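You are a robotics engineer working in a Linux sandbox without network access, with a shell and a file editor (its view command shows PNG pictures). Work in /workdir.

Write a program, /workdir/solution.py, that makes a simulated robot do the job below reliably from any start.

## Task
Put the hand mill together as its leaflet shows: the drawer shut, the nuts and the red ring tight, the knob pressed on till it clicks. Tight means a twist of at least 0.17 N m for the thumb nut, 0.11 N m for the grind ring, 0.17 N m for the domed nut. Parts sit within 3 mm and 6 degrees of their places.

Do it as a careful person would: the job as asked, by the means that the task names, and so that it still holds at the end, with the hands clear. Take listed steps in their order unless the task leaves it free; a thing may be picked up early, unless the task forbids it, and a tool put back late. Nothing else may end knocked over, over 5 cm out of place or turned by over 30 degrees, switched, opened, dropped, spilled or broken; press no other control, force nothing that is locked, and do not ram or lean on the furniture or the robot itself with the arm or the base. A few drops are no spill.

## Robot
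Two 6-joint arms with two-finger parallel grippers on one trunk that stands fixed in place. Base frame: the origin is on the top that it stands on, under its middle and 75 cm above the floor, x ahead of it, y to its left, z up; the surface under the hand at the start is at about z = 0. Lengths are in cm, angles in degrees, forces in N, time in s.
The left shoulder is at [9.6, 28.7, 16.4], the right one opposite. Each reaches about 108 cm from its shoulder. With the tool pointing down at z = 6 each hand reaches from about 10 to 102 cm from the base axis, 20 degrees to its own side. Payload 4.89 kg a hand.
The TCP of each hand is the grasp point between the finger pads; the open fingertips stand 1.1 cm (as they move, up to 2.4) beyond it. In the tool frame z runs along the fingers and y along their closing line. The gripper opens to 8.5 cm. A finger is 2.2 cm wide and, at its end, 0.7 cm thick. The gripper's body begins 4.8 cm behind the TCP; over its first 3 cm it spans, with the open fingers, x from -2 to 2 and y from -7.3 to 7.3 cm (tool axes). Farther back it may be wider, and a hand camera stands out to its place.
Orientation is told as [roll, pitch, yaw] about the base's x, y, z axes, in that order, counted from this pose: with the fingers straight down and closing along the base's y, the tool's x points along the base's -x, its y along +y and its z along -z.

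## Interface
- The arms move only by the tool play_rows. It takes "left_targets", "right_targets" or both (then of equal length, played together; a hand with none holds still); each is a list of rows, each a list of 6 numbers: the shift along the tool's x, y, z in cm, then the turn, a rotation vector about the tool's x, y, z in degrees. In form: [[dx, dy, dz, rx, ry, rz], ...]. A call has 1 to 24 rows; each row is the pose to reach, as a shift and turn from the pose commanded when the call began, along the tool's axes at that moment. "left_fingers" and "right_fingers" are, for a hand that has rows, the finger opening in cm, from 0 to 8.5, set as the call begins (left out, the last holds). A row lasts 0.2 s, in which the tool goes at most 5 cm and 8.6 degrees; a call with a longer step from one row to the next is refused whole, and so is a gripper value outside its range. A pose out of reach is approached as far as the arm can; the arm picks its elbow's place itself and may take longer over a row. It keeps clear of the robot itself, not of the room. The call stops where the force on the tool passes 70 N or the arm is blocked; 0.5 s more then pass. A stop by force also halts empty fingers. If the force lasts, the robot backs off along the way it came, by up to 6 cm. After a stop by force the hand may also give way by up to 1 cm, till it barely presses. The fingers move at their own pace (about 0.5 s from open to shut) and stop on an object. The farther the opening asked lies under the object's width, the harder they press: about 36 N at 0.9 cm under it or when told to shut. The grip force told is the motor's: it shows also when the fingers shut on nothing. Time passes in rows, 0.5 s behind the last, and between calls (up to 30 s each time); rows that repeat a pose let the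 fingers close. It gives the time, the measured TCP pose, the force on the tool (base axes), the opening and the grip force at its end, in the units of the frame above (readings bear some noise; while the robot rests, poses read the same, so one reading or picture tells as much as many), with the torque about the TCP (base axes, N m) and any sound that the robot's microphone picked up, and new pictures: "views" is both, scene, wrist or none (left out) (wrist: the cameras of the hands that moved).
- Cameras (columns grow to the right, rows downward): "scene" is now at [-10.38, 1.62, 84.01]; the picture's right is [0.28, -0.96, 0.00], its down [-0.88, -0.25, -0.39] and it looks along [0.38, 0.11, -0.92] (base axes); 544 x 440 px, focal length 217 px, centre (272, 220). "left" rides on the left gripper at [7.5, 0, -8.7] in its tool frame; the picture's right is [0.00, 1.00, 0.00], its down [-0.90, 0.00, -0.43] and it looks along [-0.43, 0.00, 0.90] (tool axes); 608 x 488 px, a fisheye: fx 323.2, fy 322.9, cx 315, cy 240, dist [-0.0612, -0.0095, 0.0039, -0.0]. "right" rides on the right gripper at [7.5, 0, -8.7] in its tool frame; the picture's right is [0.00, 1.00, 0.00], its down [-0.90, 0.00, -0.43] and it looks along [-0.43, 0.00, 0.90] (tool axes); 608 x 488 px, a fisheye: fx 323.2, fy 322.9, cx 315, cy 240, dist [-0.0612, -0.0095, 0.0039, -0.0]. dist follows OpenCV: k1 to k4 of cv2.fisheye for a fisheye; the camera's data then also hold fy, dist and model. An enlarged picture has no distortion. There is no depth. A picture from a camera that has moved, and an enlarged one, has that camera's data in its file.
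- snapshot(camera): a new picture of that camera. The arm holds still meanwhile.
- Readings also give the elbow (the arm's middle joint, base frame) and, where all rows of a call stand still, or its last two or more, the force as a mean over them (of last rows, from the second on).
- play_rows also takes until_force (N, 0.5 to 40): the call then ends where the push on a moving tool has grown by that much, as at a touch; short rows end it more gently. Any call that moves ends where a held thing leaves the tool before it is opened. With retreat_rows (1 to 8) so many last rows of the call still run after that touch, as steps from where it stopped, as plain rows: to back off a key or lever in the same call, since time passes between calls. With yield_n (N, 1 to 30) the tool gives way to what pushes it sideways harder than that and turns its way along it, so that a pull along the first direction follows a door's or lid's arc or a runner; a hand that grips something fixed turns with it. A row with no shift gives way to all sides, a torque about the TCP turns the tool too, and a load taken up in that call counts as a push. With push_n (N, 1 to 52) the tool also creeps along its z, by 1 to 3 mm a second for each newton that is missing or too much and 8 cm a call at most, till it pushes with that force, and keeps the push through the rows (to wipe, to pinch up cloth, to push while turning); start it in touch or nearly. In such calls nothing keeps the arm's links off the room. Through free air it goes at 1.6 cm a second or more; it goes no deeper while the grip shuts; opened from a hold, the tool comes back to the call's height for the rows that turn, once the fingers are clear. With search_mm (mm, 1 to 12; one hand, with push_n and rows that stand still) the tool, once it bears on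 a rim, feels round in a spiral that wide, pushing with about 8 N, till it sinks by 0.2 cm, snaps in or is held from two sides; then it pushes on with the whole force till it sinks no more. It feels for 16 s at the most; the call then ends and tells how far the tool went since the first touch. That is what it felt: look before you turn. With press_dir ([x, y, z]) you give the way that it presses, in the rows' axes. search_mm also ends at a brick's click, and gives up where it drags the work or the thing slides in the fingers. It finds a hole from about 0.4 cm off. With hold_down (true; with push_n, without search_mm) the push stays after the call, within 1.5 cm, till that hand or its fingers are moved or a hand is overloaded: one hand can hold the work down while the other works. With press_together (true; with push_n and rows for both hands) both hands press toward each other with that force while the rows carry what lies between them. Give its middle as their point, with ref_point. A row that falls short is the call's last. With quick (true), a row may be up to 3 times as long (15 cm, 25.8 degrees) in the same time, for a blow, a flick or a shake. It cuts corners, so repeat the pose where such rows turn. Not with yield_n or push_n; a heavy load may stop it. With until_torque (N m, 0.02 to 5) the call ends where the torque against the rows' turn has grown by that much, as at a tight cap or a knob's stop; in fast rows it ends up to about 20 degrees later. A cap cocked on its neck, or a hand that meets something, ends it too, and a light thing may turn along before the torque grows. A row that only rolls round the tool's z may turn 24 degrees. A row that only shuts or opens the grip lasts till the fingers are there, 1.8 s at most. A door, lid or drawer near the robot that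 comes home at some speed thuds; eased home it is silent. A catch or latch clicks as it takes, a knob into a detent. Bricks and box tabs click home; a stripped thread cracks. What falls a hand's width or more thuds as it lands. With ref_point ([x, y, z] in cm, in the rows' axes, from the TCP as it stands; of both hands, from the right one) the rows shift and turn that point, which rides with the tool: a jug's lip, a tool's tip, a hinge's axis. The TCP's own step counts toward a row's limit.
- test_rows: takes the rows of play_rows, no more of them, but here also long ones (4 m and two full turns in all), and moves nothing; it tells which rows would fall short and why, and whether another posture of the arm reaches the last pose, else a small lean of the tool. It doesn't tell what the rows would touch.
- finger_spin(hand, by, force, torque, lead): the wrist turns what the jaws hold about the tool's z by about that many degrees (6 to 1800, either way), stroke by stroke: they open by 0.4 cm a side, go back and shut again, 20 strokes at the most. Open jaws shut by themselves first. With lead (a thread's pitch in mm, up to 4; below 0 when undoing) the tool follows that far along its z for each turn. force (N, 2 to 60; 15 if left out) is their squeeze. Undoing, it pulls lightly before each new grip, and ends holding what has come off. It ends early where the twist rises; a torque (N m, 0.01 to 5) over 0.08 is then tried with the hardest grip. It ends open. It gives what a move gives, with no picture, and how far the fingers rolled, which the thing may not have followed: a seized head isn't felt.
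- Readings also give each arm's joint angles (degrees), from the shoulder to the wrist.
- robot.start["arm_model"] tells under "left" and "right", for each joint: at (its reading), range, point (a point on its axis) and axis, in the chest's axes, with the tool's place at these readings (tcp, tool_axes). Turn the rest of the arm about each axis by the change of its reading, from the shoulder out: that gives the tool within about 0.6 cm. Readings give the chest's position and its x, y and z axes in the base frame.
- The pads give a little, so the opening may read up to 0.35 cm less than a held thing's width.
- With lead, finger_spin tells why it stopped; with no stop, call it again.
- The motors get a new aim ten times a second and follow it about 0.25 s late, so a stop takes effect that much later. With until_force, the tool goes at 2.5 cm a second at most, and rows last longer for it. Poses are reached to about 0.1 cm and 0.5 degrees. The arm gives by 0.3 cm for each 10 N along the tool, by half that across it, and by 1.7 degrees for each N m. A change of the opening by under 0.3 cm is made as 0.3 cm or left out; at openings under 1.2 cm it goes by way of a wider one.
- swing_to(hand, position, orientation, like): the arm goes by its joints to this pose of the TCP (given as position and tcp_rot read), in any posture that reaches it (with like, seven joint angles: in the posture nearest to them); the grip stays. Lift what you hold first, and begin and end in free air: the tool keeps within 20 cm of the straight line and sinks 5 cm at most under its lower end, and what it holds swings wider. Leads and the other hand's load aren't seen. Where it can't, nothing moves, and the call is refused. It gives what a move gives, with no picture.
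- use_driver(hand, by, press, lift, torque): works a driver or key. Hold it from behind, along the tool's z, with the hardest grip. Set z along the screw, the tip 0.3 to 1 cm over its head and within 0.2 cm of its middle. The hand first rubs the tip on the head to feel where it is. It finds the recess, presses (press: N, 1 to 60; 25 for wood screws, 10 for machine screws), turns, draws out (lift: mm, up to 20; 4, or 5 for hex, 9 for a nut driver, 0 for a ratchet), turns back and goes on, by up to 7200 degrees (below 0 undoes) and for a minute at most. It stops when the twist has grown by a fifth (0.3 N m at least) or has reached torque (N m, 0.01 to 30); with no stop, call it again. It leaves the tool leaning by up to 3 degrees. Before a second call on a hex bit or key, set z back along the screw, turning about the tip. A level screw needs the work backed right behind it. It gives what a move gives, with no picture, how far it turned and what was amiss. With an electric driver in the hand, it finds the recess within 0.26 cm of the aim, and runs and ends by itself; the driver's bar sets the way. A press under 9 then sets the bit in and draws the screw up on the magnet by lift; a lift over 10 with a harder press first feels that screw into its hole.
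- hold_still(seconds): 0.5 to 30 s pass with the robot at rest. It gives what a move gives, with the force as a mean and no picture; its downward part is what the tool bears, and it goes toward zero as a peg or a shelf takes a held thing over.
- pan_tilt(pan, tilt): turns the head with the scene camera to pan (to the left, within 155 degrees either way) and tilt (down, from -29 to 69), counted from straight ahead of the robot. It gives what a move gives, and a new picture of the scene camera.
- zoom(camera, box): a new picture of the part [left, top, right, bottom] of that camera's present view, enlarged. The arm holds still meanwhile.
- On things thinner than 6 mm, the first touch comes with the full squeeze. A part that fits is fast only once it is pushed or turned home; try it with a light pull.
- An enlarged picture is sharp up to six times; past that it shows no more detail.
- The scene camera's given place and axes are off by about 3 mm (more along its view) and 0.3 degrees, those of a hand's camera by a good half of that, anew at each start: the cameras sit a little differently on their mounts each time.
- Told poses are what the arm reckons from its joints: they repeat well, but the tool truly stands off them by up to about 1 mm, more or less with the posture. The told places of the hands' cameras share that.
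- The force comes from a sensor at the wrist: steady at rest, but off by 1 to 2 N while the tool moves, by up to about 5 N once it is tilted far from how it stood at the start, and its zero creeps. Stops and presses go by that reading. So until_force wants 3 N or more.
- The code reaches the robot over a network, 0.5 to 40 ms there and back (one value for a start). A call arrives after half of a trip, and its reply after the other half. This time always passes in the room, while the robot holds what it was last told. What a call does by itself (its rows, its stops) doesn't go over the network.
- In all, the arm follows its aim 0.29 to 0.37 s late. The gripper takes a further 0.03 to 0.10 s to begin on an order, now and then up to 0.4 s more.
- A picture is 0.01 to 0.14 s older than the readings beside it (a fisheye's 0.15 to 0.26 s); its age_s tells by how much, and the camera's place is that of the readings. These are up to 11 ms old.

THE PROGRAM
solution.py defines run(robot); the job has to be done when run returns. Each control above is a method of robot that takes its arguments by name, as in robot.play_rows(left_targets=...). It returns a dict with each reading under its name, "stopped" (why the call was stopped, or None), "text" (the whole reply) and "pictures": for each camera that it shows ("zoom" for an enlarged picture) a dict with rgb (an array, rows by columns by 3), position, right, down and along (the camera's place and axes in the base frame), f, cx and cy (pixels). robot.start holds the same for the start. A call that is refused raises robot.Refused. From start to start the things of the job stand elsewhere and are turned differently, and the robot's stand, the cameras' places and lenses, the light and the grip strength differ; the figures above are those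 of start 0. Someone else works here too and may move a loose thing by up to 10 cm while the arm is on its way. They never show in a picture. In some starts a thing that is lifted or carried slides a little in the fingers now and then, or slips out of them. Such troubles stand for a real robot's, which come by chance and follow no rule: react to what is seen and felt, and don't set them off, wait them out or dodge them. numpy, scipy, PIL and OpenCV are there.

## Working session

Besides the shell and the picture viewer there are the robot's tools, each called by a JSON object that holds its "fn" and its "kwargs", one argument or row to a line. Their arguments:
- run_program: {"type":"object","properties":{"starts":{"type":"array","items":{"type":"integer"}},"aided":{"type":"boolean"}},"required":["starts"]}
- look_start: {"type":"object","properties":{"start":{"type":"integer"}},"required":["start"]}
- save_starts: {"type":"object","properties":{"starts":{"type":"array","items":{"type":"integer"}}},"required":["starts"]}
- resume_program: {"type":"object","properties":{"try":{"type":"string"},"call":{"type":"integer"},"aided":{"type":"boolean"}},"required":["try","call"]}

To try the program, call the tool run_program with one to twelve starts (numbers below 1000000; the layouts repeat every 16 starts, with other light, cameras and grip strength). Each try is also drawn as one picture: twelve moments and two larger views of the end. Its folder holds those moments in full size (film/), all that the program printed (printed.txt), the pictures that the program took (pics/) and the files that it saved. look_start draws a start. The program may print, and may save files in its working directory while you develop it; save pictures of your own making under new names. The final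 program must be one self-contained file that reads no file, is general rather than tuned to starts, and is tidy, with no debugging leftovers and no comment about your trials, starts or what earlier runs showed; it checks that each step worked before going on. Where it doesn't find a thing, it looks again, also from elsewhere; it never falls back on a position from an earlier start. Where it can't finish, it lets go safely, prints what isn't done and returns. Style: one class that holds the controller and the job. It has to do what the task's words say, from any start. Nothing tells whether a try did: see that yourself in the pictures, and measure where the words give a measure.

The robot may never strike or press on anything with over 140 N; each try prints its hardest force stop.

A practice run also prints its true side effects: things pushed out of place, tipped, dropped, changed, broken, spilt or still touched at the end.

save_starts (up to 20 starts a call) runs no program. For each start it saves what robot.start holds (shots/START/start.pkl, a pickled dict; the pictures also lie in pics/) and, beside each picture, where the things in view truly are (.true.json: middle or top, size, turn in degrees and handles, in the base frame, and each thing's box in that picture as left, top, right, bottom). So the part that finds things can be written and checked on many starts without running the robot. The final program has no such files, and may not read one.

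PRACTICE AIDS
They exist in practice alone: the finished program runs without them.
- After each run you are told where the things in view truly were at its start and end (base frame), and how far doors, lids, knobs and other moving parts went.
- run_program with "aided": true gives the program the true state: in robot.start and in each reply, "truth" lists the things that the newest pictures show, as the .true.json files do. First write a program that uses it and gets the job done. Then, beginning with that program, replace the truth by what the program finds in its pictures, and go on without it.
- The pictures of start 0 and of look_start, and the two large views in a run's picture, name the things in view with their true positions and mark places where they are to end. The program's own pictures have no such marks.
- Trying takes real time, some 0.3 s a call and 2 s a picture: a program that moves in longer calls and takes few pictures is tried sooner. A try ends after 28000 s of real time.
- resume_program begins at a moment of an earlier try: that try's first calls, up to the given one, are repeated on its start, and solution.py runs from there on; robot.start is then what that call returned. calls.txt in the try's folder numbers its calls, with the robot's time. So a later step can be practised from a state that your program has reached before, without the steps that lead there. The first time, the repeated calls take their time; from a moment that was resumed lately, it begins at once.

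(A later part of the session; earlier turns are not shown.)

```bash
cd /workdir && cat src/50_mount.py src/55_screw.py
```

```text
    # ---------------------------------------------------------------- bringing parts to the mill
    def seats(self, name):
        """The poses, in the case's axes, in which the part may come to rest on the mill."""
        x, height, above, _ = PLACES[name]
        yaw = self.crank_yaw if name in ("crank", "knob") else 0
        return frame(turn=yaw * Z) @ frame((x, 0, height + above)) @ likenesses(kind_of(name))

    def plan_seat(self, thing, hands=HANDS):
        steepest = 0 if thing.kind in (*THREADS, "knob") else 180
        goals = self.things["case"].pose @ self.seats(thing.name)
        return self.plan(thing, goals, steepest, hands) or self.plan(thing, goals)

    def find_mill(self, hand, near, key):
        """Looks at the mill from about this tool pose, so that the key point shows, and corrects the mill's pose."""
        case, load = self.things["case"], self.load[hand]
        marks = np.vstack([key + 0.7 * heading(np.arange(0, 360, 45)),
                           carry(case.pose, [(x, y, DECK) for x in (-6.4, 0, 6.4) for y in (-6.4, 0, 6.4)]),
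                           carry(case.pose, [(x, 0, POST_TIP) for x in (-POST, POST)])])
        obstacles, other, best, lowest = self.obstacles(), self.body(OTHER[hand]), None, np.inf
        for up, back in itertools.product((0, 3, 6, 10, 15), (0, 3, 6, 9, -3, -6, -9)):
            pose = shifted(near, up * Z - back * unit(near[:3, 0] * [1, 1, 0]))
            view = Record(**{**vars(self.lens[hand]), "pose": pose @ HAND_CAMERA})
            view.balls = placed(pose, gripper_balls(round(self.opening(hand), 1))[:-8])
            seen = self.in_sight(view, marks, [(load.form, pose @ load.grip, 0.3)] if load else [])
            cost = 3 * (1 - seen[:8].mean()) + 2 * (1 - seen[8:].mean()) + (up + abs(back)) / 25
            if cost < lowest and self.room(hand, joints_for(hand, [pose]), self.opening(hand), obstacles,
                                           self.carried(hand), other)[0] > 0.8:
                best, lowest = pose, cost
        if best is None:
            raise RuntimeError(f"the {hand} hand has no place to see the mill from")
        self.travel(hand, best)
        view = self.picture(hand, marks)
        pose, share = self.fit(case.form, flat(case.pose), [view], (0.5, 0.5, 0.03, 0.03, 0.03, 2),
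                               (0.9, 0.6, 0.35, 0.2, 0.12, 0.08, 0.06), self.screens("case"))
        self.trace("mill", case, [view], pose, share)
        if share < 0.25:
            self.forget(case)
            raise RuntimeError("the mill is not where it was")
        self.move_case(pose)
        spindle = self.things.get("spindle")
        if spindle and spindle.fitted:
            pose, share = self.fit(spindle.form, spindle.pose, [view], (0.03, 0.03, 0.02, 1.5, 1.5, 0),
                                   (0.6, 0.4, 0.25, 0.15, 0.08, 0.06), self.screens("spindle"), about=0.5 * Z)
            self.trace("tip", spindle, [view], pose, share)
            if share > 0.3:
                spindle.pose = pose

    def find_crank(self, hand):
        """Looks which way the crank points."""
        crank, case = self.things["crank"], self.things["case"]
        view = self.picture(hand, carry(crank.pose, crank.form.corners))
        poses = [turned(crank.pose, yaw * Z, crank.pose[:3, 3]) for yaw in range(-20, 21)]
        pose = max(poses, key=lambda pose: self.agreement(crank.form, pose, [view], self.screens("crank"), 0.08)[0])
        pose, share = self.fit(crank.form, pose, [view], (0.05, 0.05, 0.05, 0.3, 0.5, 3), (0.3, 0.2, 0.1, 0.06), self.screens("crank"))
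        self.trace("crank", crank, [view], pose, share)
        if share < 0.25:
            raise RuntimeError("the crank is not where it was")
        crank.pose, self.crank_yaw = pose, wrap(yaw_of(pose) - yaw_of(case.pose))

    def lower(self, hand, goal):
        """Takes the held part down through the goal till it meets something. Returns how far it stays above it."""
        thing = self.load[hand]
        self.glide(hand, shifted(goal, -0.9 * Z) @ inverse(thing.grip), 0.2, until_force=4)
        self.call("hold_still", seconds=0.5)
        if not self.holds(hand):
            raise RuntimeError(f"the {thing.name} has slipped")
        self.brief(hand, f"lowered {thing.name} {(self.tool(hand) @ thing.grip)[2, 3] - goal[2, 3]:.2f}")
        return (self.tool(hand) @ thing.grip)[2, 3] - goal[2, 3]

    def feel(self, hand):
        """Lets the held part feel round for its hole."""
        self.play(hand, [self.aim[hand]] * 2, push_n=8, search_mm=3, press_dir=[float(v) for v in -self.aim[hand][2, :3]])
        self.brief(hand, "felt")

    def bring(self, name, hands=HANDS):
        """Takes the part and lowers it onto its place on the mill. Returns the hand, which still holds it."""
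        thing, case = self.ready(name), self.things["case"]
        x, _, above, entry = PLACES[name]
        plan = self.plan_seat(thing, hands)
        if plan is None:
            self.forget(thing)
            raise RuntimeError(f"there is no way to take the {name}")
        hand, seat = plan.hand, inverse(case.pose) @ plan.put @ inverse(plan.grip.pose)
        self.say("plan", name, hand, "lean", plan.grip.lean, "cost", plan.grip.cost, show(plan.take), show(plan.put))
        self.take(thing, plan)
        for _ in range(3):
            top = shifted(case.pose @ seat, (entry - seat[2, 3]) * Z)
            self.find_mill(hand, shifted(top, 2 * Z) @ inverse(thing.grip), top[:3, 3])
            self.check_hold(hand)
            goal = case.pose @ seat
            if name == "knob":
                self.find_crank(hand)
                goal[:2, 3] = carry(self.things["crank"].pose, (CRANK_ARM, 0, 2))[:2]
            top = shifted(goal, (entry + 0.4 - seat[2, 3]) * Z)
            if entry == SPINDLE_TIP:
                top[:2, 3] = carry(self.things["spindle"].pose, 12.8 * Z)[:2]
            self.travel(hand, shifted(top, Z) @ inverse(thing.grip))
            self.glide(hand, top @ inverse(thing.grip), 0.5)
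            left = self.lower(hand, goal)
            if left > 0.28:
                self.feel(hand)
                left = self.lower(hand, goal)
            if -(0.9 if name == "knob" else 0.3 if thing.kind in THREADS else 0.3 + above) < left < 0.28:
                return hand
            self.back_out(hand)
        raise RuntimeError(f"the {name} does not go onto its place")

    def leave(self, hand, height):
        """Lets go of the part, which then sits at this height on the mill, and draws back."""
        thing = self.load[hand]
        self.let_go(hand)
        thing.pose, thing.fitted = flat(thing.pose, height), True
        self.back_out(hand)

    def put_on(self, name):
        self.leave(self.bring(name), PLACES[name][1])

    # ---------------------------------------------------------------- the drawer
    def pusher(self, y):
        """The pose in which the corner of the shut fingers stands at this y before the case, at the drawer's knob."""
        case = self.things["case"].pose
        return hand_pose(carry(case, (0, y, FLOOR + 1.8)), yaw_of(case) + 90, -20) @ frame((1.05, 0, -2.3))

    def pushing_hand(self):
        """A hand that has room to push the drawer shut, or None."""
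        for hand in sorted(HANDS, key=self.is_parked):
            joints = joints_for(hand, [self.pusher(y) for y in (-14, -11, -8)])
            if self.room(hand, joints, 0, self.obstacles(["drawer"]), None, self.parked(OTHER[hand])[1]).min() > 0.3:
                return hand
        return None

    def plan_drawer(self, drawer):
        """A plan to take the drawer and slide it into the case, or None if there is no room for that."""
        case = self.things["case"].pose
        if self.clearance(carry(case, DRAWER_LANE), ["case", "drawer"]).min() < 0.6 or not self.pushing_hand():
            return None
        plan = self.plan(drawer, case @ frame((0, -5.2, FLOOR + 0.12))[None])
        if plan:
            joints = joints_for(plan.hand, [shifted(plan.put, -back * case[:3, 1]) for back in (3.4, 6.8)])
            if self.room(plan.hand, joints, 0.4, self.obstacles(["drawer"]), None, self.parked(OTHER[plan.hand])[1]).min() > 0.3:
                return plan
        return None

    def insert_drawer(self):
        """Carries the drawer by a side wall as far into the case as the fingers allow."""
        drawer, case = self.ready("drawer"), self.things["case"]
        plan = self.plan_drawer(drawer)
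        if plan is None:
            raise RuntimeError("there is no room to put the drawer in")
        hand = plan.hand
        self.say("plan drawer", hand, "lean", plan.grip.lean, show(plan.take), show(plan.put))

        def at(y, up=0):
            return case.pose @ frame((0, y, FLOOR + 0.12 + up)) @ inverse(drawer.grip)
        self.take(drawer, plan)
        for _ in range(3):
            self.find_mill(hand, at(-12, 8), carry(case.pose, (0, -6.4, DECK)))
            self.travel(hand, at(-12))
            self.check_hold(hand)
            self.glide(hand, at(-12))
            for _ in range(4):
                self.glide(hand, at(-5.2), 0.3, until_force=4)
                self.brief(hand, "drawer in")
                if gap(self.tool(hand), at(-5.2))[0] < 0.4 and self.holds(hand):
                    self.let_go(hand, 1.2)
                    drawer.fitted = True
                    self.nudge(hand, 10 * Z, 2)
                    self.way_out[hand] = None
                    return
            self.back_out(hand)
        raise RuntimeError("the drawer does not go into the case")

    def drawer_gap(self, hand):
        """Looks how far the drawer stands out of its shut place."""
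        drawer, case = self.things["drawer"], self.things["case"]
        self.find_mill(hand, shifted(self.pusher(-14), 6 * Z), carry(case.pose, (0, -6.4, 3)))
        poses = [case.pose @ DRAWER_SHUT @ frame(-out * Y) for out in np.arange(0, 6.5, 0.1)]
        view = self.picture(hand, carry(case.pose, [(x, y, z) for x in (-6, 6) for y in (-13, -5) for z in (0, 6)]))
        scores = [self.agreement(drawer.form, pose, [view], self.screens("drawer"), 0.05)[0] for pose in poses]
        self.trace("drawer gap", drawer, [view], poses[np.argmax(scores)], max(scores))
        drawer.pose = poses[np.argmax(scores)]
        return np.argmax(scores) * 0.1

    def shut_drawer(self):
        """Pushes the drawer by its knob till it is seen to be shut."""
        hand = self.pushing_hand()
        if hand is None:
            raise RuntimeError("there is no room to push the drawer")
        self.park(OTHER[hand])
        for _ in range(3):
            out = self.drawer_gap(hand)
            if out < 0.15:
                return
            self.travel(hand, self.pusher(-8.5 - out), 0)
            self.glide(hand, self.pusher(-7.6), 0.3, until_force=8)
            self.glide(hand, self.pusher(-6.75), 0.1, until_force=8)
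            self.brief(hand, "pushed")
            self.things["drawer"].pose = self.things["case"].pose @ DRAWER_SHUT
            self.back_out(hand)
        raise RuntimeError("the drawer does not shut")

    # ---------------------------------------------------------------- threads
    def roll(self, hand, degrees, step, fingers=None, wait=0, **options):
        """Turns the tool about its own axis, clockwise from above, after the fingers have had so many rows."""
        start, count = self.aim[hand], int(abs(degrees) / step) + 1
        turns = [start @ frame(turn=degrees * (k + 1) / count * Z) for k in range(count)]
        return self.play(hand, [start] * wait + turns, fingers, **options)

    def twist(self, hand):
        return self.now[hand + "_ft_torque"][2]

    def sweep(self, hand, name, other):
        """The widest stroke that the hand can make on a threaded part, with the other arm's balls where they are:
        the yaw at which it begins and its span; or None."""
        kind, yaws = kind_of(name), np.arange(0, 360, 10)
        place = carry(self.things["case"].pose, (PLACES[name][0], 0, PLACES[name][1] + 0.5 + fingertip(BANDS[kind][1])))
        joints = joints_for(hand, [hand_pose(place, yaw) for yaw in yaws])
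        free = self.room(hand, joints, BANDS[kind][1] + 0.8, self.obstacles([name, "crank"]), None, other) > 0.25
        for half in range(8, 2, -1):
            fits = np.all([np.roll(free, k) for k in range(-half, half + 1)], 0)
            if fits.any():
                return yaws[fits][np.abs(joints[fits, 5]).argmin()] + 10 * half, 20 * half
        return None

    def screw(self, hand, thing, start, span):
        """Runs a part that rests on its thread down to its seat, stroke by stroke, and tightens it."""
        (pitch, tight), (_, seat, above, _) = THREADS[thing.kind], PLACES[thing.name]
        width, height, turned_by = BANDS[thing.kind][1], thing.pose[2, 3], 0
        expected = max(height - seat, 0) / pitch * 360
        first = hand_pose(thing.pose[:3, 3] + (0.5 + fingertip(width)) * Z, start)
        self.travel(hand, shifted(first, 2.5 * Z), width + 0.8)
        self.glide(hand, first, 0.8)
        while turned_by < expected + 900:
            top = self.aim[hand]
            stopped = self.roll(hand, span, 9 if turned_by + span > expected - 200 else 23, 0, 3, until_torque=0.08)
            if self.opening(hand) < width - 0.4:
                self.forget(thing)
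                raise RuntimeError(f"the {thing.name} has left its thread")
            done = turn_of(inverse(top) @ self.aim[hand])[2]
            turned_by += done
            self.brief(hand, f"stroke {turned_by:.0f}")
            self.roll(hand, -done, 23, width + 0.8, 3 if stopped else 2)
            thing.pose[2, 3] = max(height - turned_by / 360 * pitch, seat)
            if stopped and (felt := self.tighten(hand, width, span, tight)):
                self.say("tight", thing.name, turned_by / 360, felt)
                if turned_by < expected - 540:
                    self.undo(hand, thing, span, turned_by + 360)
                    raise RuntimeError(f"the {thing.name} has jammed on its thread")
                thing.pose[2, 3] = seat
                self.back_out(hand)
                return
            if height - thing.pose[2, 3] - (first[2, 3] - self.aim[hand][2, 3]) > 0.1:
                self.glide(hand, shifted(first, (thing.pose[2, 3] - height) * Z))
        thing.fitted, thing.pose[2, 3] = False, seat + above
        raise RuntimeError(f"the {thing.name} does not take its thread")

    def tighten(self, hand, width, span, tight):
        """Turns on in small steps till the twist is well over what counts as tight, then opens and turns back.
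        Returns the greatest twist felt if that was enough."""
        top, zero, felt = self.aim[hand], self.twist(hand), [0.0]
        self.set_fingers(hand, 0)
        while 4 * len(felt) < min(span, 64) and max(felt) < tight + 0.07 and (len(felt) < 7 or max(felt) > 0.05):
            self.roll(hand, 4, 5)
            felt.append(self.twist(hand) - zero)
        self.say("felt", np.array(felt), zero)
        self.roll(hand, -turn_of(inverse(top) @ self.aim[hand])[2], 23, width + 0.8, 4)
        return max(felt) if max(felt) > tight + 0.025 else None

    def undo(self, hand, thing, span, degrees):
        """Unscrews a part, which then lies loose on its thread."""
        for _ in range(int(degrees / span) + 1):
            self.roll(hand, span, 23, BANDS[thing.kind][1] + 0.8, 2)
            self.roll(hand, -span, 12, 0, 3)
        thing.fitted, thing.pose[2, 3] = False, sum(PLACES[thing.name][1:3])

    def start_thread(self, name, hands):
        """Sets the part on its thread unless it is there, and has one of these hands see where it sits."""
        case, (x, seat, above, entry) = self.things["case"], PLACES[name]
        if not (name in self.things and self.things[name].fitted):
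            hand = self.bring(name, hands)
            self.leave(hand, seat + above)
            if hand in hands:
                return hand
        hand, thing = hands[0], self.things[name]
        self.park(OTHER[hand])
        start, span = self.sweep(hand, name, self.body(OTHER[hand]))
        self.find_mill(hand, hand_pose(carry(case.pose, (x, 0, entry + 5)), start - span / 2), carry(case.pose, (x, 0, entry)))
        thing.pose = case.pose @ frame((x, 0, thing.pose[2, 3]))
        return hand

    def screwing_hands(self, name):
        return [hand for hand in HANDS if self.sweep(hand, name, self.parked(OTHER[hand])[1])]

    def fasten(self, name):
        """Puts a thumb nut or the ring on and screws it tight."""
        hands = self.screwing_hands(name)
        if not hands:
            raise RuntimeError(f"there is no room to turn the {name}")
        hand = self.start_thread(name, hands)
        self.screw(hand, self.things[name], *self.sweep(hand, name, self.parked(OTHER[hand])[1]))

    # ---------------------------------------------------------------- the crank, its nut and its knob
    def cages(self, crank_yaw):
        """The ways for one hand to keep the crank from turning, its fingers on both sides of the crank's end,
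        while the other turns the domed nut; the roomiest first."""
        case, obstacles, ways = self.things["case"].pose, self.obstacles(["crank", "dome"]), []
        yaw = yaw_of(case) + crank_yaw
        end = carry(case, PLACES["crank"][1] * Z) + 7.6 * heading(yaw)
        for hand, lean in itertools.product(HANDS, (-60, 60, -45, -75, 75, 90, -90)):
            pose = hand_pose(end, yaw + 180 * (lean < 0), lean) @ frame((1.0 - fingertip(2.6)) * Z)
            joints = joints_for(OTHER[hand], [pose, pose @ frame(-5 * Z)])
            if self.room(OTHER[hand], joints, 2.6, obstacles).min() > 0.8 and strain(joints).max() < 1.2:
                arm = np.vstack([placed(pose, gripper_balls(2.6)), arm_at(OTHER[hand], joints[0])[1]])
                if stroke := self.sweep(hand, "dome", arm):
                    cost = strain(joints[0]) + (160 - stroke[1]) / 60 + abs(abs(lean) - 60) / 60
                    ways.append(Record(hand=hand, pose=pose, stroke=stroke, cost=cost))
        return sorted(ways, key=lambda way: way.cost)

    def choose_crank_yaw(self):
        """Picks a direction for the crank in which it can be held; over a corner of the case if possible,
        so that the push on the knob does not tip the mill. Returns whether there is one."""
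        options = [(way.cost + abs(yaw) / 180 + 1.5 * (yaw % 90 == 0), yaw)
                   for yaw in range(-135, 181, 45) for way in self.cages(yaw)[:1]]
        self.crank_yaw = min(options, default=(0, 0))[1]
        return bool(options)

    def square_spindle(self):
        """Turns the spindle's square to suit the crank, by shutting the fingers on it."""
        case = self.things["case"]
        for hand in sorted(HANDS, key=self.is_parked):
            place = carry(case.pose, (PLACES["spindle"][1] + 11.05 + fingertip(0.7)) * Z)
            poses = np.array([hand_pose(place, yaw_of(case.pose) + self.crank_yaw + yaw) for yaw in range(0, 360, 90)])
            pose, _ = self.station(hand, poses, 0.7, 2.0, self.obstacles(["collar"]), np.inf)
            if pose is not None:
                self.park(OTHER[hand])
                pose = inverse(case.pose) @ pose
                self.find_mill(hand, shifted(case.pose @ pose, 5 * Z), carry(case.pose, SPINDLE_TIP * Z))
                self.travel(hand, shifted(case.pose @ pose, 3 * Z), 2.0)
                self.glide(hand, case.pose @ pose, 1.0)
                for turn in (0, 25, -25):
                    self.roll(hand, turn, 8, 0, 3)
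                    self.roll(hand, -turn, 8)
                    flats = self.opening(hand) < 0.8
                    self.brief(hand, "square")
                    self.set_fingers(hand, 2.0)
                    if flats:
                        self.back_out(hand)
                        return
        raise RuntimeError("the spindle's square cannot be set")

    def fit_crank(self):
        self.choose_crank_yaw()
        self.say("crank yaw", self.crank_yaw)
        self.square_spindle()
        self.put_on("crank")

    def fasten_dome(self):
        """Screws the domed nut tight while the other hand keeps the crank from turning."""
        ways = self.cages(self.crank_yaw)
        if not ways:
            raise RuntimeError("there is no room to hold the crank")
        hand = self.start_thread("dome", [ways[0].hand])
        holder, dome = OTHER[hand], self.things["dome"]
        for way in self.cages(self.crank_yaw):
            if way.hand == hand:
                self.travel(hand, hand_pose(dome.pose[:3, 3] + 6 * Z, way.stroke[0] - way.stroke[1] / 2))
                if self.travel(holder, way.pose @ frame(-5 * Z), 2.6, needed=False):
                    if self.glide(holder, way.pose, 1.0, until_force=8):
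                        raise RuntimeError("the fingers met the crank")
                    self.screw(hand, dome, *way.stroke)
                    self.back_out(holder)
                    self.park(holder)
                    return
        raise RuntimeError("the other hand does not get to the crank")

    def press_knob(self):
        """Sets the knob on the crank's pin and presses till it clicks."""
        hand = self.bring("knob")
        self.heard, zero = "", self.force(hand)[2]
        for _ in range(25):
            self.nudge(hand, -0.12 * Z)
            self.brief(hand, "press")
            if self.heard or self.force(hand)[2] - zero > 32:
                break
        if not any(sound in self.heard for sound in ("snap", "click")):
            raise RuntimeError("the knob does not click")
        knob = self.load[hand]
        self.nudge(hand, (PLACES["knob"][1] - 0.5 - (self.tool(hand) @ knob.grip)[2, 3]) * Z, 0.2)
        self.leave(hand, PLACES["knob"][1])

    def turn_crank(self):
        """Turns the crank by its knob to lie along the bridge, as the leaflet draws it."""
        case, crank, knob = (self.things[name] for name in ("case", "crank", "knob"))
        width, obstacles = BANDS["knob"][1] + 0.35, self.obstacles(["crank", "knob"])

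        def arc(side):
            count = int(abs(self.crank_yaw) / 6) + 2
            return [hand_pose(carry(case.pose, CRANK_ARM * heading(yaw) + (18.2 + fingertip(width)) * Z), yaw_of(case.pose) + yaw + side)
                    for yaw in np.linspace(self.crank_yaw, -np.sign(self.crank_yaw) * 1.3, count)]
        for hand, side in itertools.product(sorted(HANDS, key=self.is_parked), (0, 180)):
            joints = joints_for(hand, arc(side))
            if self.room(hand, joints, width, obstacles, None, self.parked(OTHER[hand])[1]).min() > 0.5 and np.ptp(joints[:, 5]) < 200:
                self.park(OTHER[hand])
                self.travel(hand, shifted(arc(side)[0], 3.5 * Z), width + 1.2)
                self.glide(hand, arc(side)[0], 0.8, until_force=8)
                self.set_fingers(hand, width)
                self.play(hand, [*arc(side), arc(side)[-1]])
                self.set_fingers(hand, width + 1.2)
                self.nudge(hand, 5 * Z, 1.5)
                for thing in (crank, knob):
                    thing.pose = turned(thing.pose, -self.crank_yaw * Z, case.pose[:3, 3])
                self.crank_yaw, self.way_out[hand] = 0, None
                return
```

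```bash
cd /workdir && cat src/60_job.py dev/tail.py dev/t18.py dev/mock.py dev/two.sh dev/build.sh dev/ed.py dev/e7.py
```

```text
    # ---------------------------------------------------------------- a place for the mill
    def suits(self, pose):
        """Whether there would be room for every step with the case at this pose."""
        if np.linalg.norm(pose[:2, 3] - BASES[:, :2], axis=1).min() < 29:
            return False
        real, self.things = self.things, {name: Record(**vars(thing)) for name, thing in self.things.items()}
        try:
            self.move_case(pose)
            if not (self.plan_drawer(self.things["drawer"]) and self.choose_crank_yaw()):
                self.say("   no room for drawer or cage")
                return False
            self.things["drawer"].pose = pose @ DRAWER_SHUT
            for name in filter(self.things.__contains__, PLACES):
                thing = self.things[name]
                plan = self.plan_seat(thing) if tilt_of(thing.pose) < 5 or name == "spindle" else self.plan_turn(thing)
                if not plan or thing.kind in THREADS and not self.screwing_hands(name):
                    self.say("   no room for", name)
                    return False
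                thing.pose = pose @ self.seats(name)[0]
            return True
        finally:
            self.things = real

    def case_spots(self):
        """Poses on the free table for the case with the drawer's lane before it, the handiest first."""
        case, places = self.things["case"].pose, self.work_places(1.5)
        poses = np.array([frame(place, yaw * Z) for place in places for yaw in yaw_of(case) + np.arange(0, 360, 15)])
        beside, before = (self.clearance(points @ poses[:, :3, :3].transpose(0, 2, 1) + poses[:, None, :3, 3], without).min(1)
                          for points, without in ((grid_round((0, 0), 6.4, 1.6), ["case"]), (DRAWER_LANE, ["case", "drawer"])))
        turns = np.abs(wrap(np.degrees(np.arctan2(poses[:, 1, 0], poses[:, 0, 0])) - yaw_of(case)))
        costs = (np.linalg.norm(poses[:, :2, 3] - (36, 5), axis=1) / 8 + turns / 120 + np.linalg.norm(poses[:, :2, 3] - case[:2, 3], axis=1) / 30
                 - np.minimum(beside, 4) / 2 - np.minimum(before, 3) / 2)
        costs[(beside < 1.3) | (before < 1.2)] = np.inf
        while np.isfinite(costs.min()):
            best = costs.argmin()
            yield poses[best]
            costs[np.abs(poses - poses[best])[:, :2, [0, 3]].max(1) @ (8, 1) < 4.5] = np.inf

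    def place_case(self):
        """Lifts the case by a post to a better place if there is no room to work where it stands."""
        case = self.things["case"]
        self.ready("drawer")
        if self.suits(case.pose):
            return
        for pose in itertools.islice(self.case_spots(), 30):
            self.say("spot", show(pose))
            if (plan := self.plan(case, pose[None], 0)) and self.suits(pose):
                self.say("move case", plan.hand, show(plan.take), show(plan.put))
                self.take(case, plan)
                self.set_down(plan.hand, pose @ inverse(case.grip))
                self.find_mill(plan.hand, self.aim[plan.hand], carry(case.pose, DECK * Z))
                self.search_table()
                return

    def regain_mill(self):
        """Finds the mill again after it has been moved."""
        views, case = self.overview(15, 66), self.things["case"]
        mill = {name: self.things.pop(name) for name, thing in list(self.things.items()) if thing.fitted}
        poses = self.candidates("case", views, [self.last_seen.pop("case")], 14)
        self.things.update(mill)
        for pose in poses[:1]:
            self.move_case(frame(pose[:3, 3], (yaw_of(case.pose) + wrap(yaw_of(pose) - yaw_of(case.pose), 90)) * Z))

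    # ---------------------------------------------------------------- the job
    def recover(self):
        """Backs both hands out of the work, and sets down what they still hold."""
        for hand in HANDS:
            thing, self.aim[hand] = self.load[hand], self.tool(hand)
            if thing:
                self.set_fingers(hand, 0)
            if thing and not self.holds(hand):
                self.let_go(hand)
                self.forget(thing)
            elif not thing and self.way_out[hand] is not None:
                self.set_fingers(hand, self.opening(hand) + 0.8)
            self.back_out(hand)
        for hand, thing in self.load.items():
            if thing:
                self.set_down(hand, thing.home)
                self.forget(thing)
        if "case" in self.last_seen:
            self.regain_mill()

    def attempt(self, step, *arguments):
        """Does a step, recovering from what goes wrong and trying again. Returns the last trouble if it never works."""
        trouble = None
        for _ in range(5):
            try:
                if trouble:
                    self.recover()
                step(*arguments)
                return None
            except (RuntimeError, self.robot.Refused) as error:
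                trouble = error
                print(f"trying again: {trouble}")
        return trouble

    def build(self):
        steps = [("find the workplace", self.find_workplace), ("find the parts", self.search_table),
                 ("make room", self.place_case), ("put the drawer in", self.insert_drawer), ("shut the drawer", self.shut_drawer),
                 *((f"put the {name} in", self.put_on, name) for name in ("spindle", "cone", "burr", "hopper", "bridge")),
                 *((f"screw the {name} tight", self.fasten, name) for name in ("first nut", "second nut", "ring")),
                 *((f"put the {name} on", self.put_on, name) for name in ("spring", "collar")),
                 ("put the crank on", self.fit_crank), ("screw the domed nut tight", self.fasten_dome),
                 ("press the knob on", self.press_knob), ("set the crank along the bridge", self.turn_crank),
                 ("see that the drawer is shut", self.shut_drawer)]
        for number, (_, *step) in enumerate(steps):
            if self.skip(number, steps[number][0]): continue
            if trouble := self.attempt(*step):
                print(f"Stopped because {trouble}. Not done: {'; '.join(step[0] for step in steps[number:])}.")
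                self.attempt(self.recover)
                break
        else:
            print("The hand mill is put together.")
        for hand in HANDS:
            self.attempt(self.park, hand)


# ======================= development only
import sys, os, pickle, json, time, traceback
sys.path.insert(0, "/workdir/dev")
np.set_printoptions(suppress=True, linewidth=200, precision=2)
KIND = {"mill case": "case", "grounds drawer": "drawer", "mill spindle": "spindle", "cone burr": "cone", "ring burr": "burr", "bean hopper": "hopper", "bearing bridge": "bridge", "mill spring": "spring", "mill crank": "crank", "thumb nut": "nut", "grind ring": "ring", "domed nut": "dome", "crank knob": "knob", "spring collar": "collar", "mill parts board": "board"}
def truth_pose(t):
    k = KIND[t["name"]]; yaw = t["yaw"]
    p = frame(turn=yaw * Z); p[:3, 3] = np.array(t["centre"]) - p[:3, :3] @ SHAPES[k].middle
    p[2, 3] = t["foot_top_z"][0]
    return p
def show(pose):
    return f"[{pose[0,3]:.2f} {pose[1,3]:.2f} {pose[2,3]:.2f} y{yaw_of(pose):.1f} t{angle(pose[:3,2],Z):.1f}]"
class Dev(MillBuilder):
    count = 0; shots = 0; t0 = time.time()
    def call(self, control, **a):
        r = MillBuilder.call(self, control, **a); self.count += 1
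        if "truth" in r and r.get("pictures"): self.truth = r["truth"]
        if r["stopped"] and "as was asked" not in r["stopped"]: print("  STOP", self.count, control, r["stopped"][:200])
        for l in r["text"].splitlines():
            if l.startswith("heard") or "out of reach" in l or "short" in l: print("  NOTE", self.count, l[:200])
        return r
    def say(self, *a): print(f"#{self.count} {self.now['time_s']:.0f}s/{time.time()-self.t0:.0f}", *a, flush=True)
    def brief(self, h, tag=""):
        r = self.now
        extra = [l for l in r["text"].split("\n") if not l.startswith(("left_", "right_", "chest", "head", "time_s")) and "joints allow" not in l]
        self.say(tag, r[h + "_position"], r[h + "_tcp_rot"], "F", r[h + "_ft_force"], "T", r[h + "_ft_torque"], "o", r[h + "_opening"], r[h + "_grasp_force"], *extra)
    def draw(self, view, items, tag):
        im = (255 * np.clip(view.rgb / 255 * 1.2, 0, 1) ** .8).astype(np.uint8)
        for form, pose, screens in items:
            P, _ = self.outline(form, pose, view, screens)
            for u, v in project(view, P) - .5: cv2.circle(im, (int(u * 16), int(v * 16)), 18, (0, 255, 0), -1, cv2.LINE_AA, 4)
        self.shots += 1; os.makedirs("dbg", exist_ok=True)
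        cv2.imwrite(f"dbg/{self.shots:03d}_{self.count}_{tag.replace(' ', '_')}.jpg", im[:, :, ::-1])
    def trace(self, tag, thing, views, pose, share, before=None, axes=np.eye(4), form=None):
        before = thing.pose if before is None else before
        self.say(tag, thing.name, show(pose), f"share {share:.2f} moved", (pose[:3, 3] - before[:3, 3]) @ axes[:3, :3], turn_of(pose @ inverse(before)) @ axes[:3, :3], self.nearest_truth(thing.kind, pose))
        for v in views: self.draw(v, [(form or thing.form, pose, self.screens(thing.name))], tag + " " + thing.name)
        self.keep(tag + " " + thing.name, views, name=thing.name, pose=pose, before=before, truth=getattr(self, "truth", None))
    def tell(self, *names, camera="scene"):
        self.call("snapshot", camera=camera)
        for t in self.truth:
            if KIND.get(t["name"]) in names: print("     truth", KIND[t["name"]], t["centre"], t["yaw"], t["tilt"], t["foot_top_z"])
    def seed(self, start):
        T = json.load(open(f"/workdir/dev/truth/{start % 16}.json")); walls = []
        for t in T:
            k = KIND.get(t["name"])
            if k:
                n = k if k != "nut" else "second nut" if "first nut" in self.things else "first nut"
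                self.things[n] = new_thing(n, truth_pose(t))
            if t["name"] == "hand mill leaflet": self.things["leaflet"] = new_thing("leaflet", resting("leaflet", tilts_of("leaflet")[0], t["yaw"] + 90, (t["centre"][0] - 2.0, t["centre"][1], 0)))
        self.fence()
    def keep(self, tag, views, **more):
        self.shots += 1; os.makedirs("dbg", exist_ok=True)
        if KEEP: pickle.dump(dict(tag=tag, views=[Record(**{**vars(v), "layers": {}}) for v in views], things={n: t.pose for n, t in self.things.items() if t.grip is None}, **more), open(f"dbg/{self.shots:03d}_{tag.replace(' ', '_')}.pkl", "wb"))
    def nearest_truth(self, kind, pose):
        c = carry(pose, SHAPES[kind].middle); T = [t for t in getattr(self, "truth", []) if KIND.get(t["name"]) == kind]
        if not T: return ""
        t = min(T, key=lambda t: np.linalg.norm(t["centre"] - c)); return f"| true err {np.array(t['centre']) - c} yaw {t['yaw']:.0f} tilt {t['tilt']}"
    def judge(self, name, views, guess, f):
        self.say("judge", name, len(views), views[0].camera[0], show(f.pose), f"score {f.score:.2f} lead {f.lead:.2f} colour {f.colour:.2f}", self.nearest_truth(kind_of(name), f.pose))
        for v in views[-2 if len(views) == 2 else -1:]: self.draw(v, [(SHAPES[kind_of(name)], f.pose, self.screens(name))], "judge " + name)
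        self.keep("judge " + name, views, name=name, guess=guess, found=f, truth=getattr(self, "truth", None))
    first = 0; last = 99
    def skip(self, number, what):
        if not self.first <= number <= self.last: return True
        self.save(str(number)); self.say("STEP", number, what)
    def save(self, tag):
        state = {k: v for k, v in self.__dict__.items() if k not in ("robot", "now", "truth", "first", "last", "t0")}; state["lens"] = {k: Record(**{**vars(v), "layers": {}}) for k, v in self.lens.items()}
        pickle.dump(state, open(f"state_{tag}.pkl", "wb"))
    def restore(self, path):
        self.__dict__.update(pickle.load(open("/workdir/runs/" + path, "rb")))
        for t in self.things.values(): t.form = SHAPES[t.kind]
        for h in HANDS: self.aim[h] = between(self.tool(h), self.aim[h], 1.0) if gap(self.tool(h), self.aim[h])[0] < .15 else self.tool(h)
def revive(robot, path):
    if "pictures" not in robot.start or len(robot.start["pictures"]) < 3: robot.start["pictures"] = {}
    if "left_position" not in robot.start: robot.start.update(robot.hold_still(seconds=0.5)); robot.start["pictures"] = {}
    b = Dev(robot); b.restore(path); return b
def which(robot):
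    T = [t for t in robot.start["truth"] if t["name"] in KIND]
    for s in range(16):
        U = json.load(open(f"/workdir/dev/truth/{s}.json"))
        if all(any(u["name"] == t["name"] and np.abs(np.subtract(u["centre"], t["centre"])).max() < .35 for u in U) for t in T): return s
KEEP = True
exec("".join(open(f).read() for f in sorted(__import__('glob').glob('/workdir/src/[0-8]*.py')))+open('/workdir/dev/tail.py').read())
from mock import Mock
for s in [int(x) for x in sys.argv[2:]][int(sys.argv[1])::2] or range(int(sys.argv[1]),16,2):
    m=Mock(globals(),s); b=Dev(m); b.seed(s); b.trace=lambda *a:None; log=[]; b.say=lambda *a:log.append(" ".join(map(str,a)).strip()); t0=time.time()
    for t in json.load(open(f'/workdir/dev/truth/{s}.json')):
        k=KIND.get(t['name'])
        if k and t['tilt']>3 and k!='collar':
            n=min((x for x in b.things.values() if x.kind==k),key=lambda x:np.linalg.norm(x.pose[:3,3]-t['centre'])); n.pose=resting(k,t['tilt']*X,t['yaw'],(*t['centre'][:2],t['foot_top_z'][0]))
    for h in HANDS: b.park(h)
    case=b.things['case']; ok=b.suits(case.pose); out=f"L{s} {show(case.pose)} {'ok' if ok else log[-1]}"; log.clear()
    if not ok:
        for k,pose in enumerate(itertools.islice(b.case_spots(),30)):
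            plan=b.plan(case,pose[None],0)
            if plan and b.suits(pose): out+=f" -> {k} {show(pose)} {plan.hand} {plan.grip.cost:.1f}"; break
        else: out+=" NO SPOT"
        out+=f" {[l[12:] for l in log]}"
    print(out,"crank",b.crank_yaw,f"{time.time()-t0:.0f}s",flush=True)
"""kinematic stand-in for the robot, for planning tests"""
import pickle, numpy as np
from scipy.spatial.transform import Rotation
class Mock:
    class Refused(Exception): pass
    def __init__(s, ns, start=0):
        s.ns = ns; s.start = pickle.load(open(f"/workdir/shots/{start % 16}/start.pkl", "rb")); s.now = dict(s.start); s.now.pop("pictures")
        s.pose = {h: ns["frame"](s.now[h + "_position"], Rotation.from_euler("xyz", s.now[h + "_tcp_rot"], degrees=True).as_matrix() * [-1, 1, -1]) for h in ("left", "right")}
        s.width = {h: 0 for h in s.pose}; s.log = []
    def put(s, h, P):
        s.pose[h] = P; j = s.ns["joints_for"](h, [P])[0]
        s.now[h + "_position"] = P[:3, 3].round(2); s.now[h + "_tcp_rot"] = Rotation.from_matrix(P[:3, :3] * [-1, 1, -1]).as_euler("xyz", degrees=True).round(2)
        if np.isfinite(j).all(): s.now[h + "_joint angles"] = np.insert(j, 2, 0)
        else: print("   MOCK: out of joint range", h, P[:3, 3])
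    def reply(s, **k): return {**s.now, "stopped": None, "text": "", **k}
    def play_rows(s, **a):
        for h in s.pose:
            rows = a.get(h + "_targets")
            if rows:
                assert 1 <= len(rows) <= 24
                P0 = prev = s.pose[h]
                for r in rows:
                    P = P0 @ s.ns["frame"](r[:3], r[3:]); d, t = s.ns["gap"](prev, P)
                    assert d <= 5 and (t <= 8.6 or t <= 24 and d < 1e-4), (d, t)
                    prev = P; s.log.append((h, P, s.now[h + "_opening"]))
                s.put(h, P); s.now["time_s"] += .5 + .2 * len(rows)
                if a.get(h + "_fingers") is not None: s.now[h + "_opening"] = max(a[h + "_fingers"], s.width[h])
        return s.reply()
    def hold_still(s, seconds): s.now["time_s"] += seconds + .5; return s.reply()
    def shot(s, camera):
        p = dict(s.start["pictures"][camera])
        if camera != "scene":
            P = s.pose[camera] @ s.ns["HAND_CAMERA"]; p.update(right=P[:3, 0], down=P[:3, 1], along=P[:3, 2], position=P[:3, 3])
        return p
    def snapshot(s, camera): return s.reply(pictures={camera: s.shot(camera)})
    def zoom(s, camera, box): return s.reply(pictures={"zoom": s.shot(camera)})
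    def pan_tilt(s, pan, tilt): return s.snapshot("scene")
#!/bin/bash
export OMP_NUM_THREADS=1 OPENBLAS_NUM_THREADS=1; cd /workdir; f=$1; shift; python $f 0 "$@" > /tmp/o0 2>&1 & python $f 1 "$@" > /tmp/o1 2>&1; wait; cat /tmp/o0 /tmp/o1
#!/bin/bash
# dev/build.sh exp.py : development build with the given run script
cd /workdir; cat src/[0-8]*.py dev/tail.py $1 > solution.py; python -c "import ast;ast.parse(open('solution.py').read())"
def sub(path, old, new, count=1):
    path='/workdir/'+path; s=open(path).read(); assert s.count(old)>=1,(path,old); open(path,'w').write(s.replace(old,new,count))
def cut(path, start, end, new):
    path='/workdir/'+path; s=open(path).read(); a=s.index(start); b=s.index(end,a) if end else len(s); open(path,'w').write(s[:a]+new+s[b:])
def run(robot):
    b = Dev(robot)
    try:
        b.find_workplace(); b.search_table(); b.save("survey")
    except RuntimeError as e: traceback.print_exc()
    b.say("missing", set(CLARITY) - set(b.things))
```

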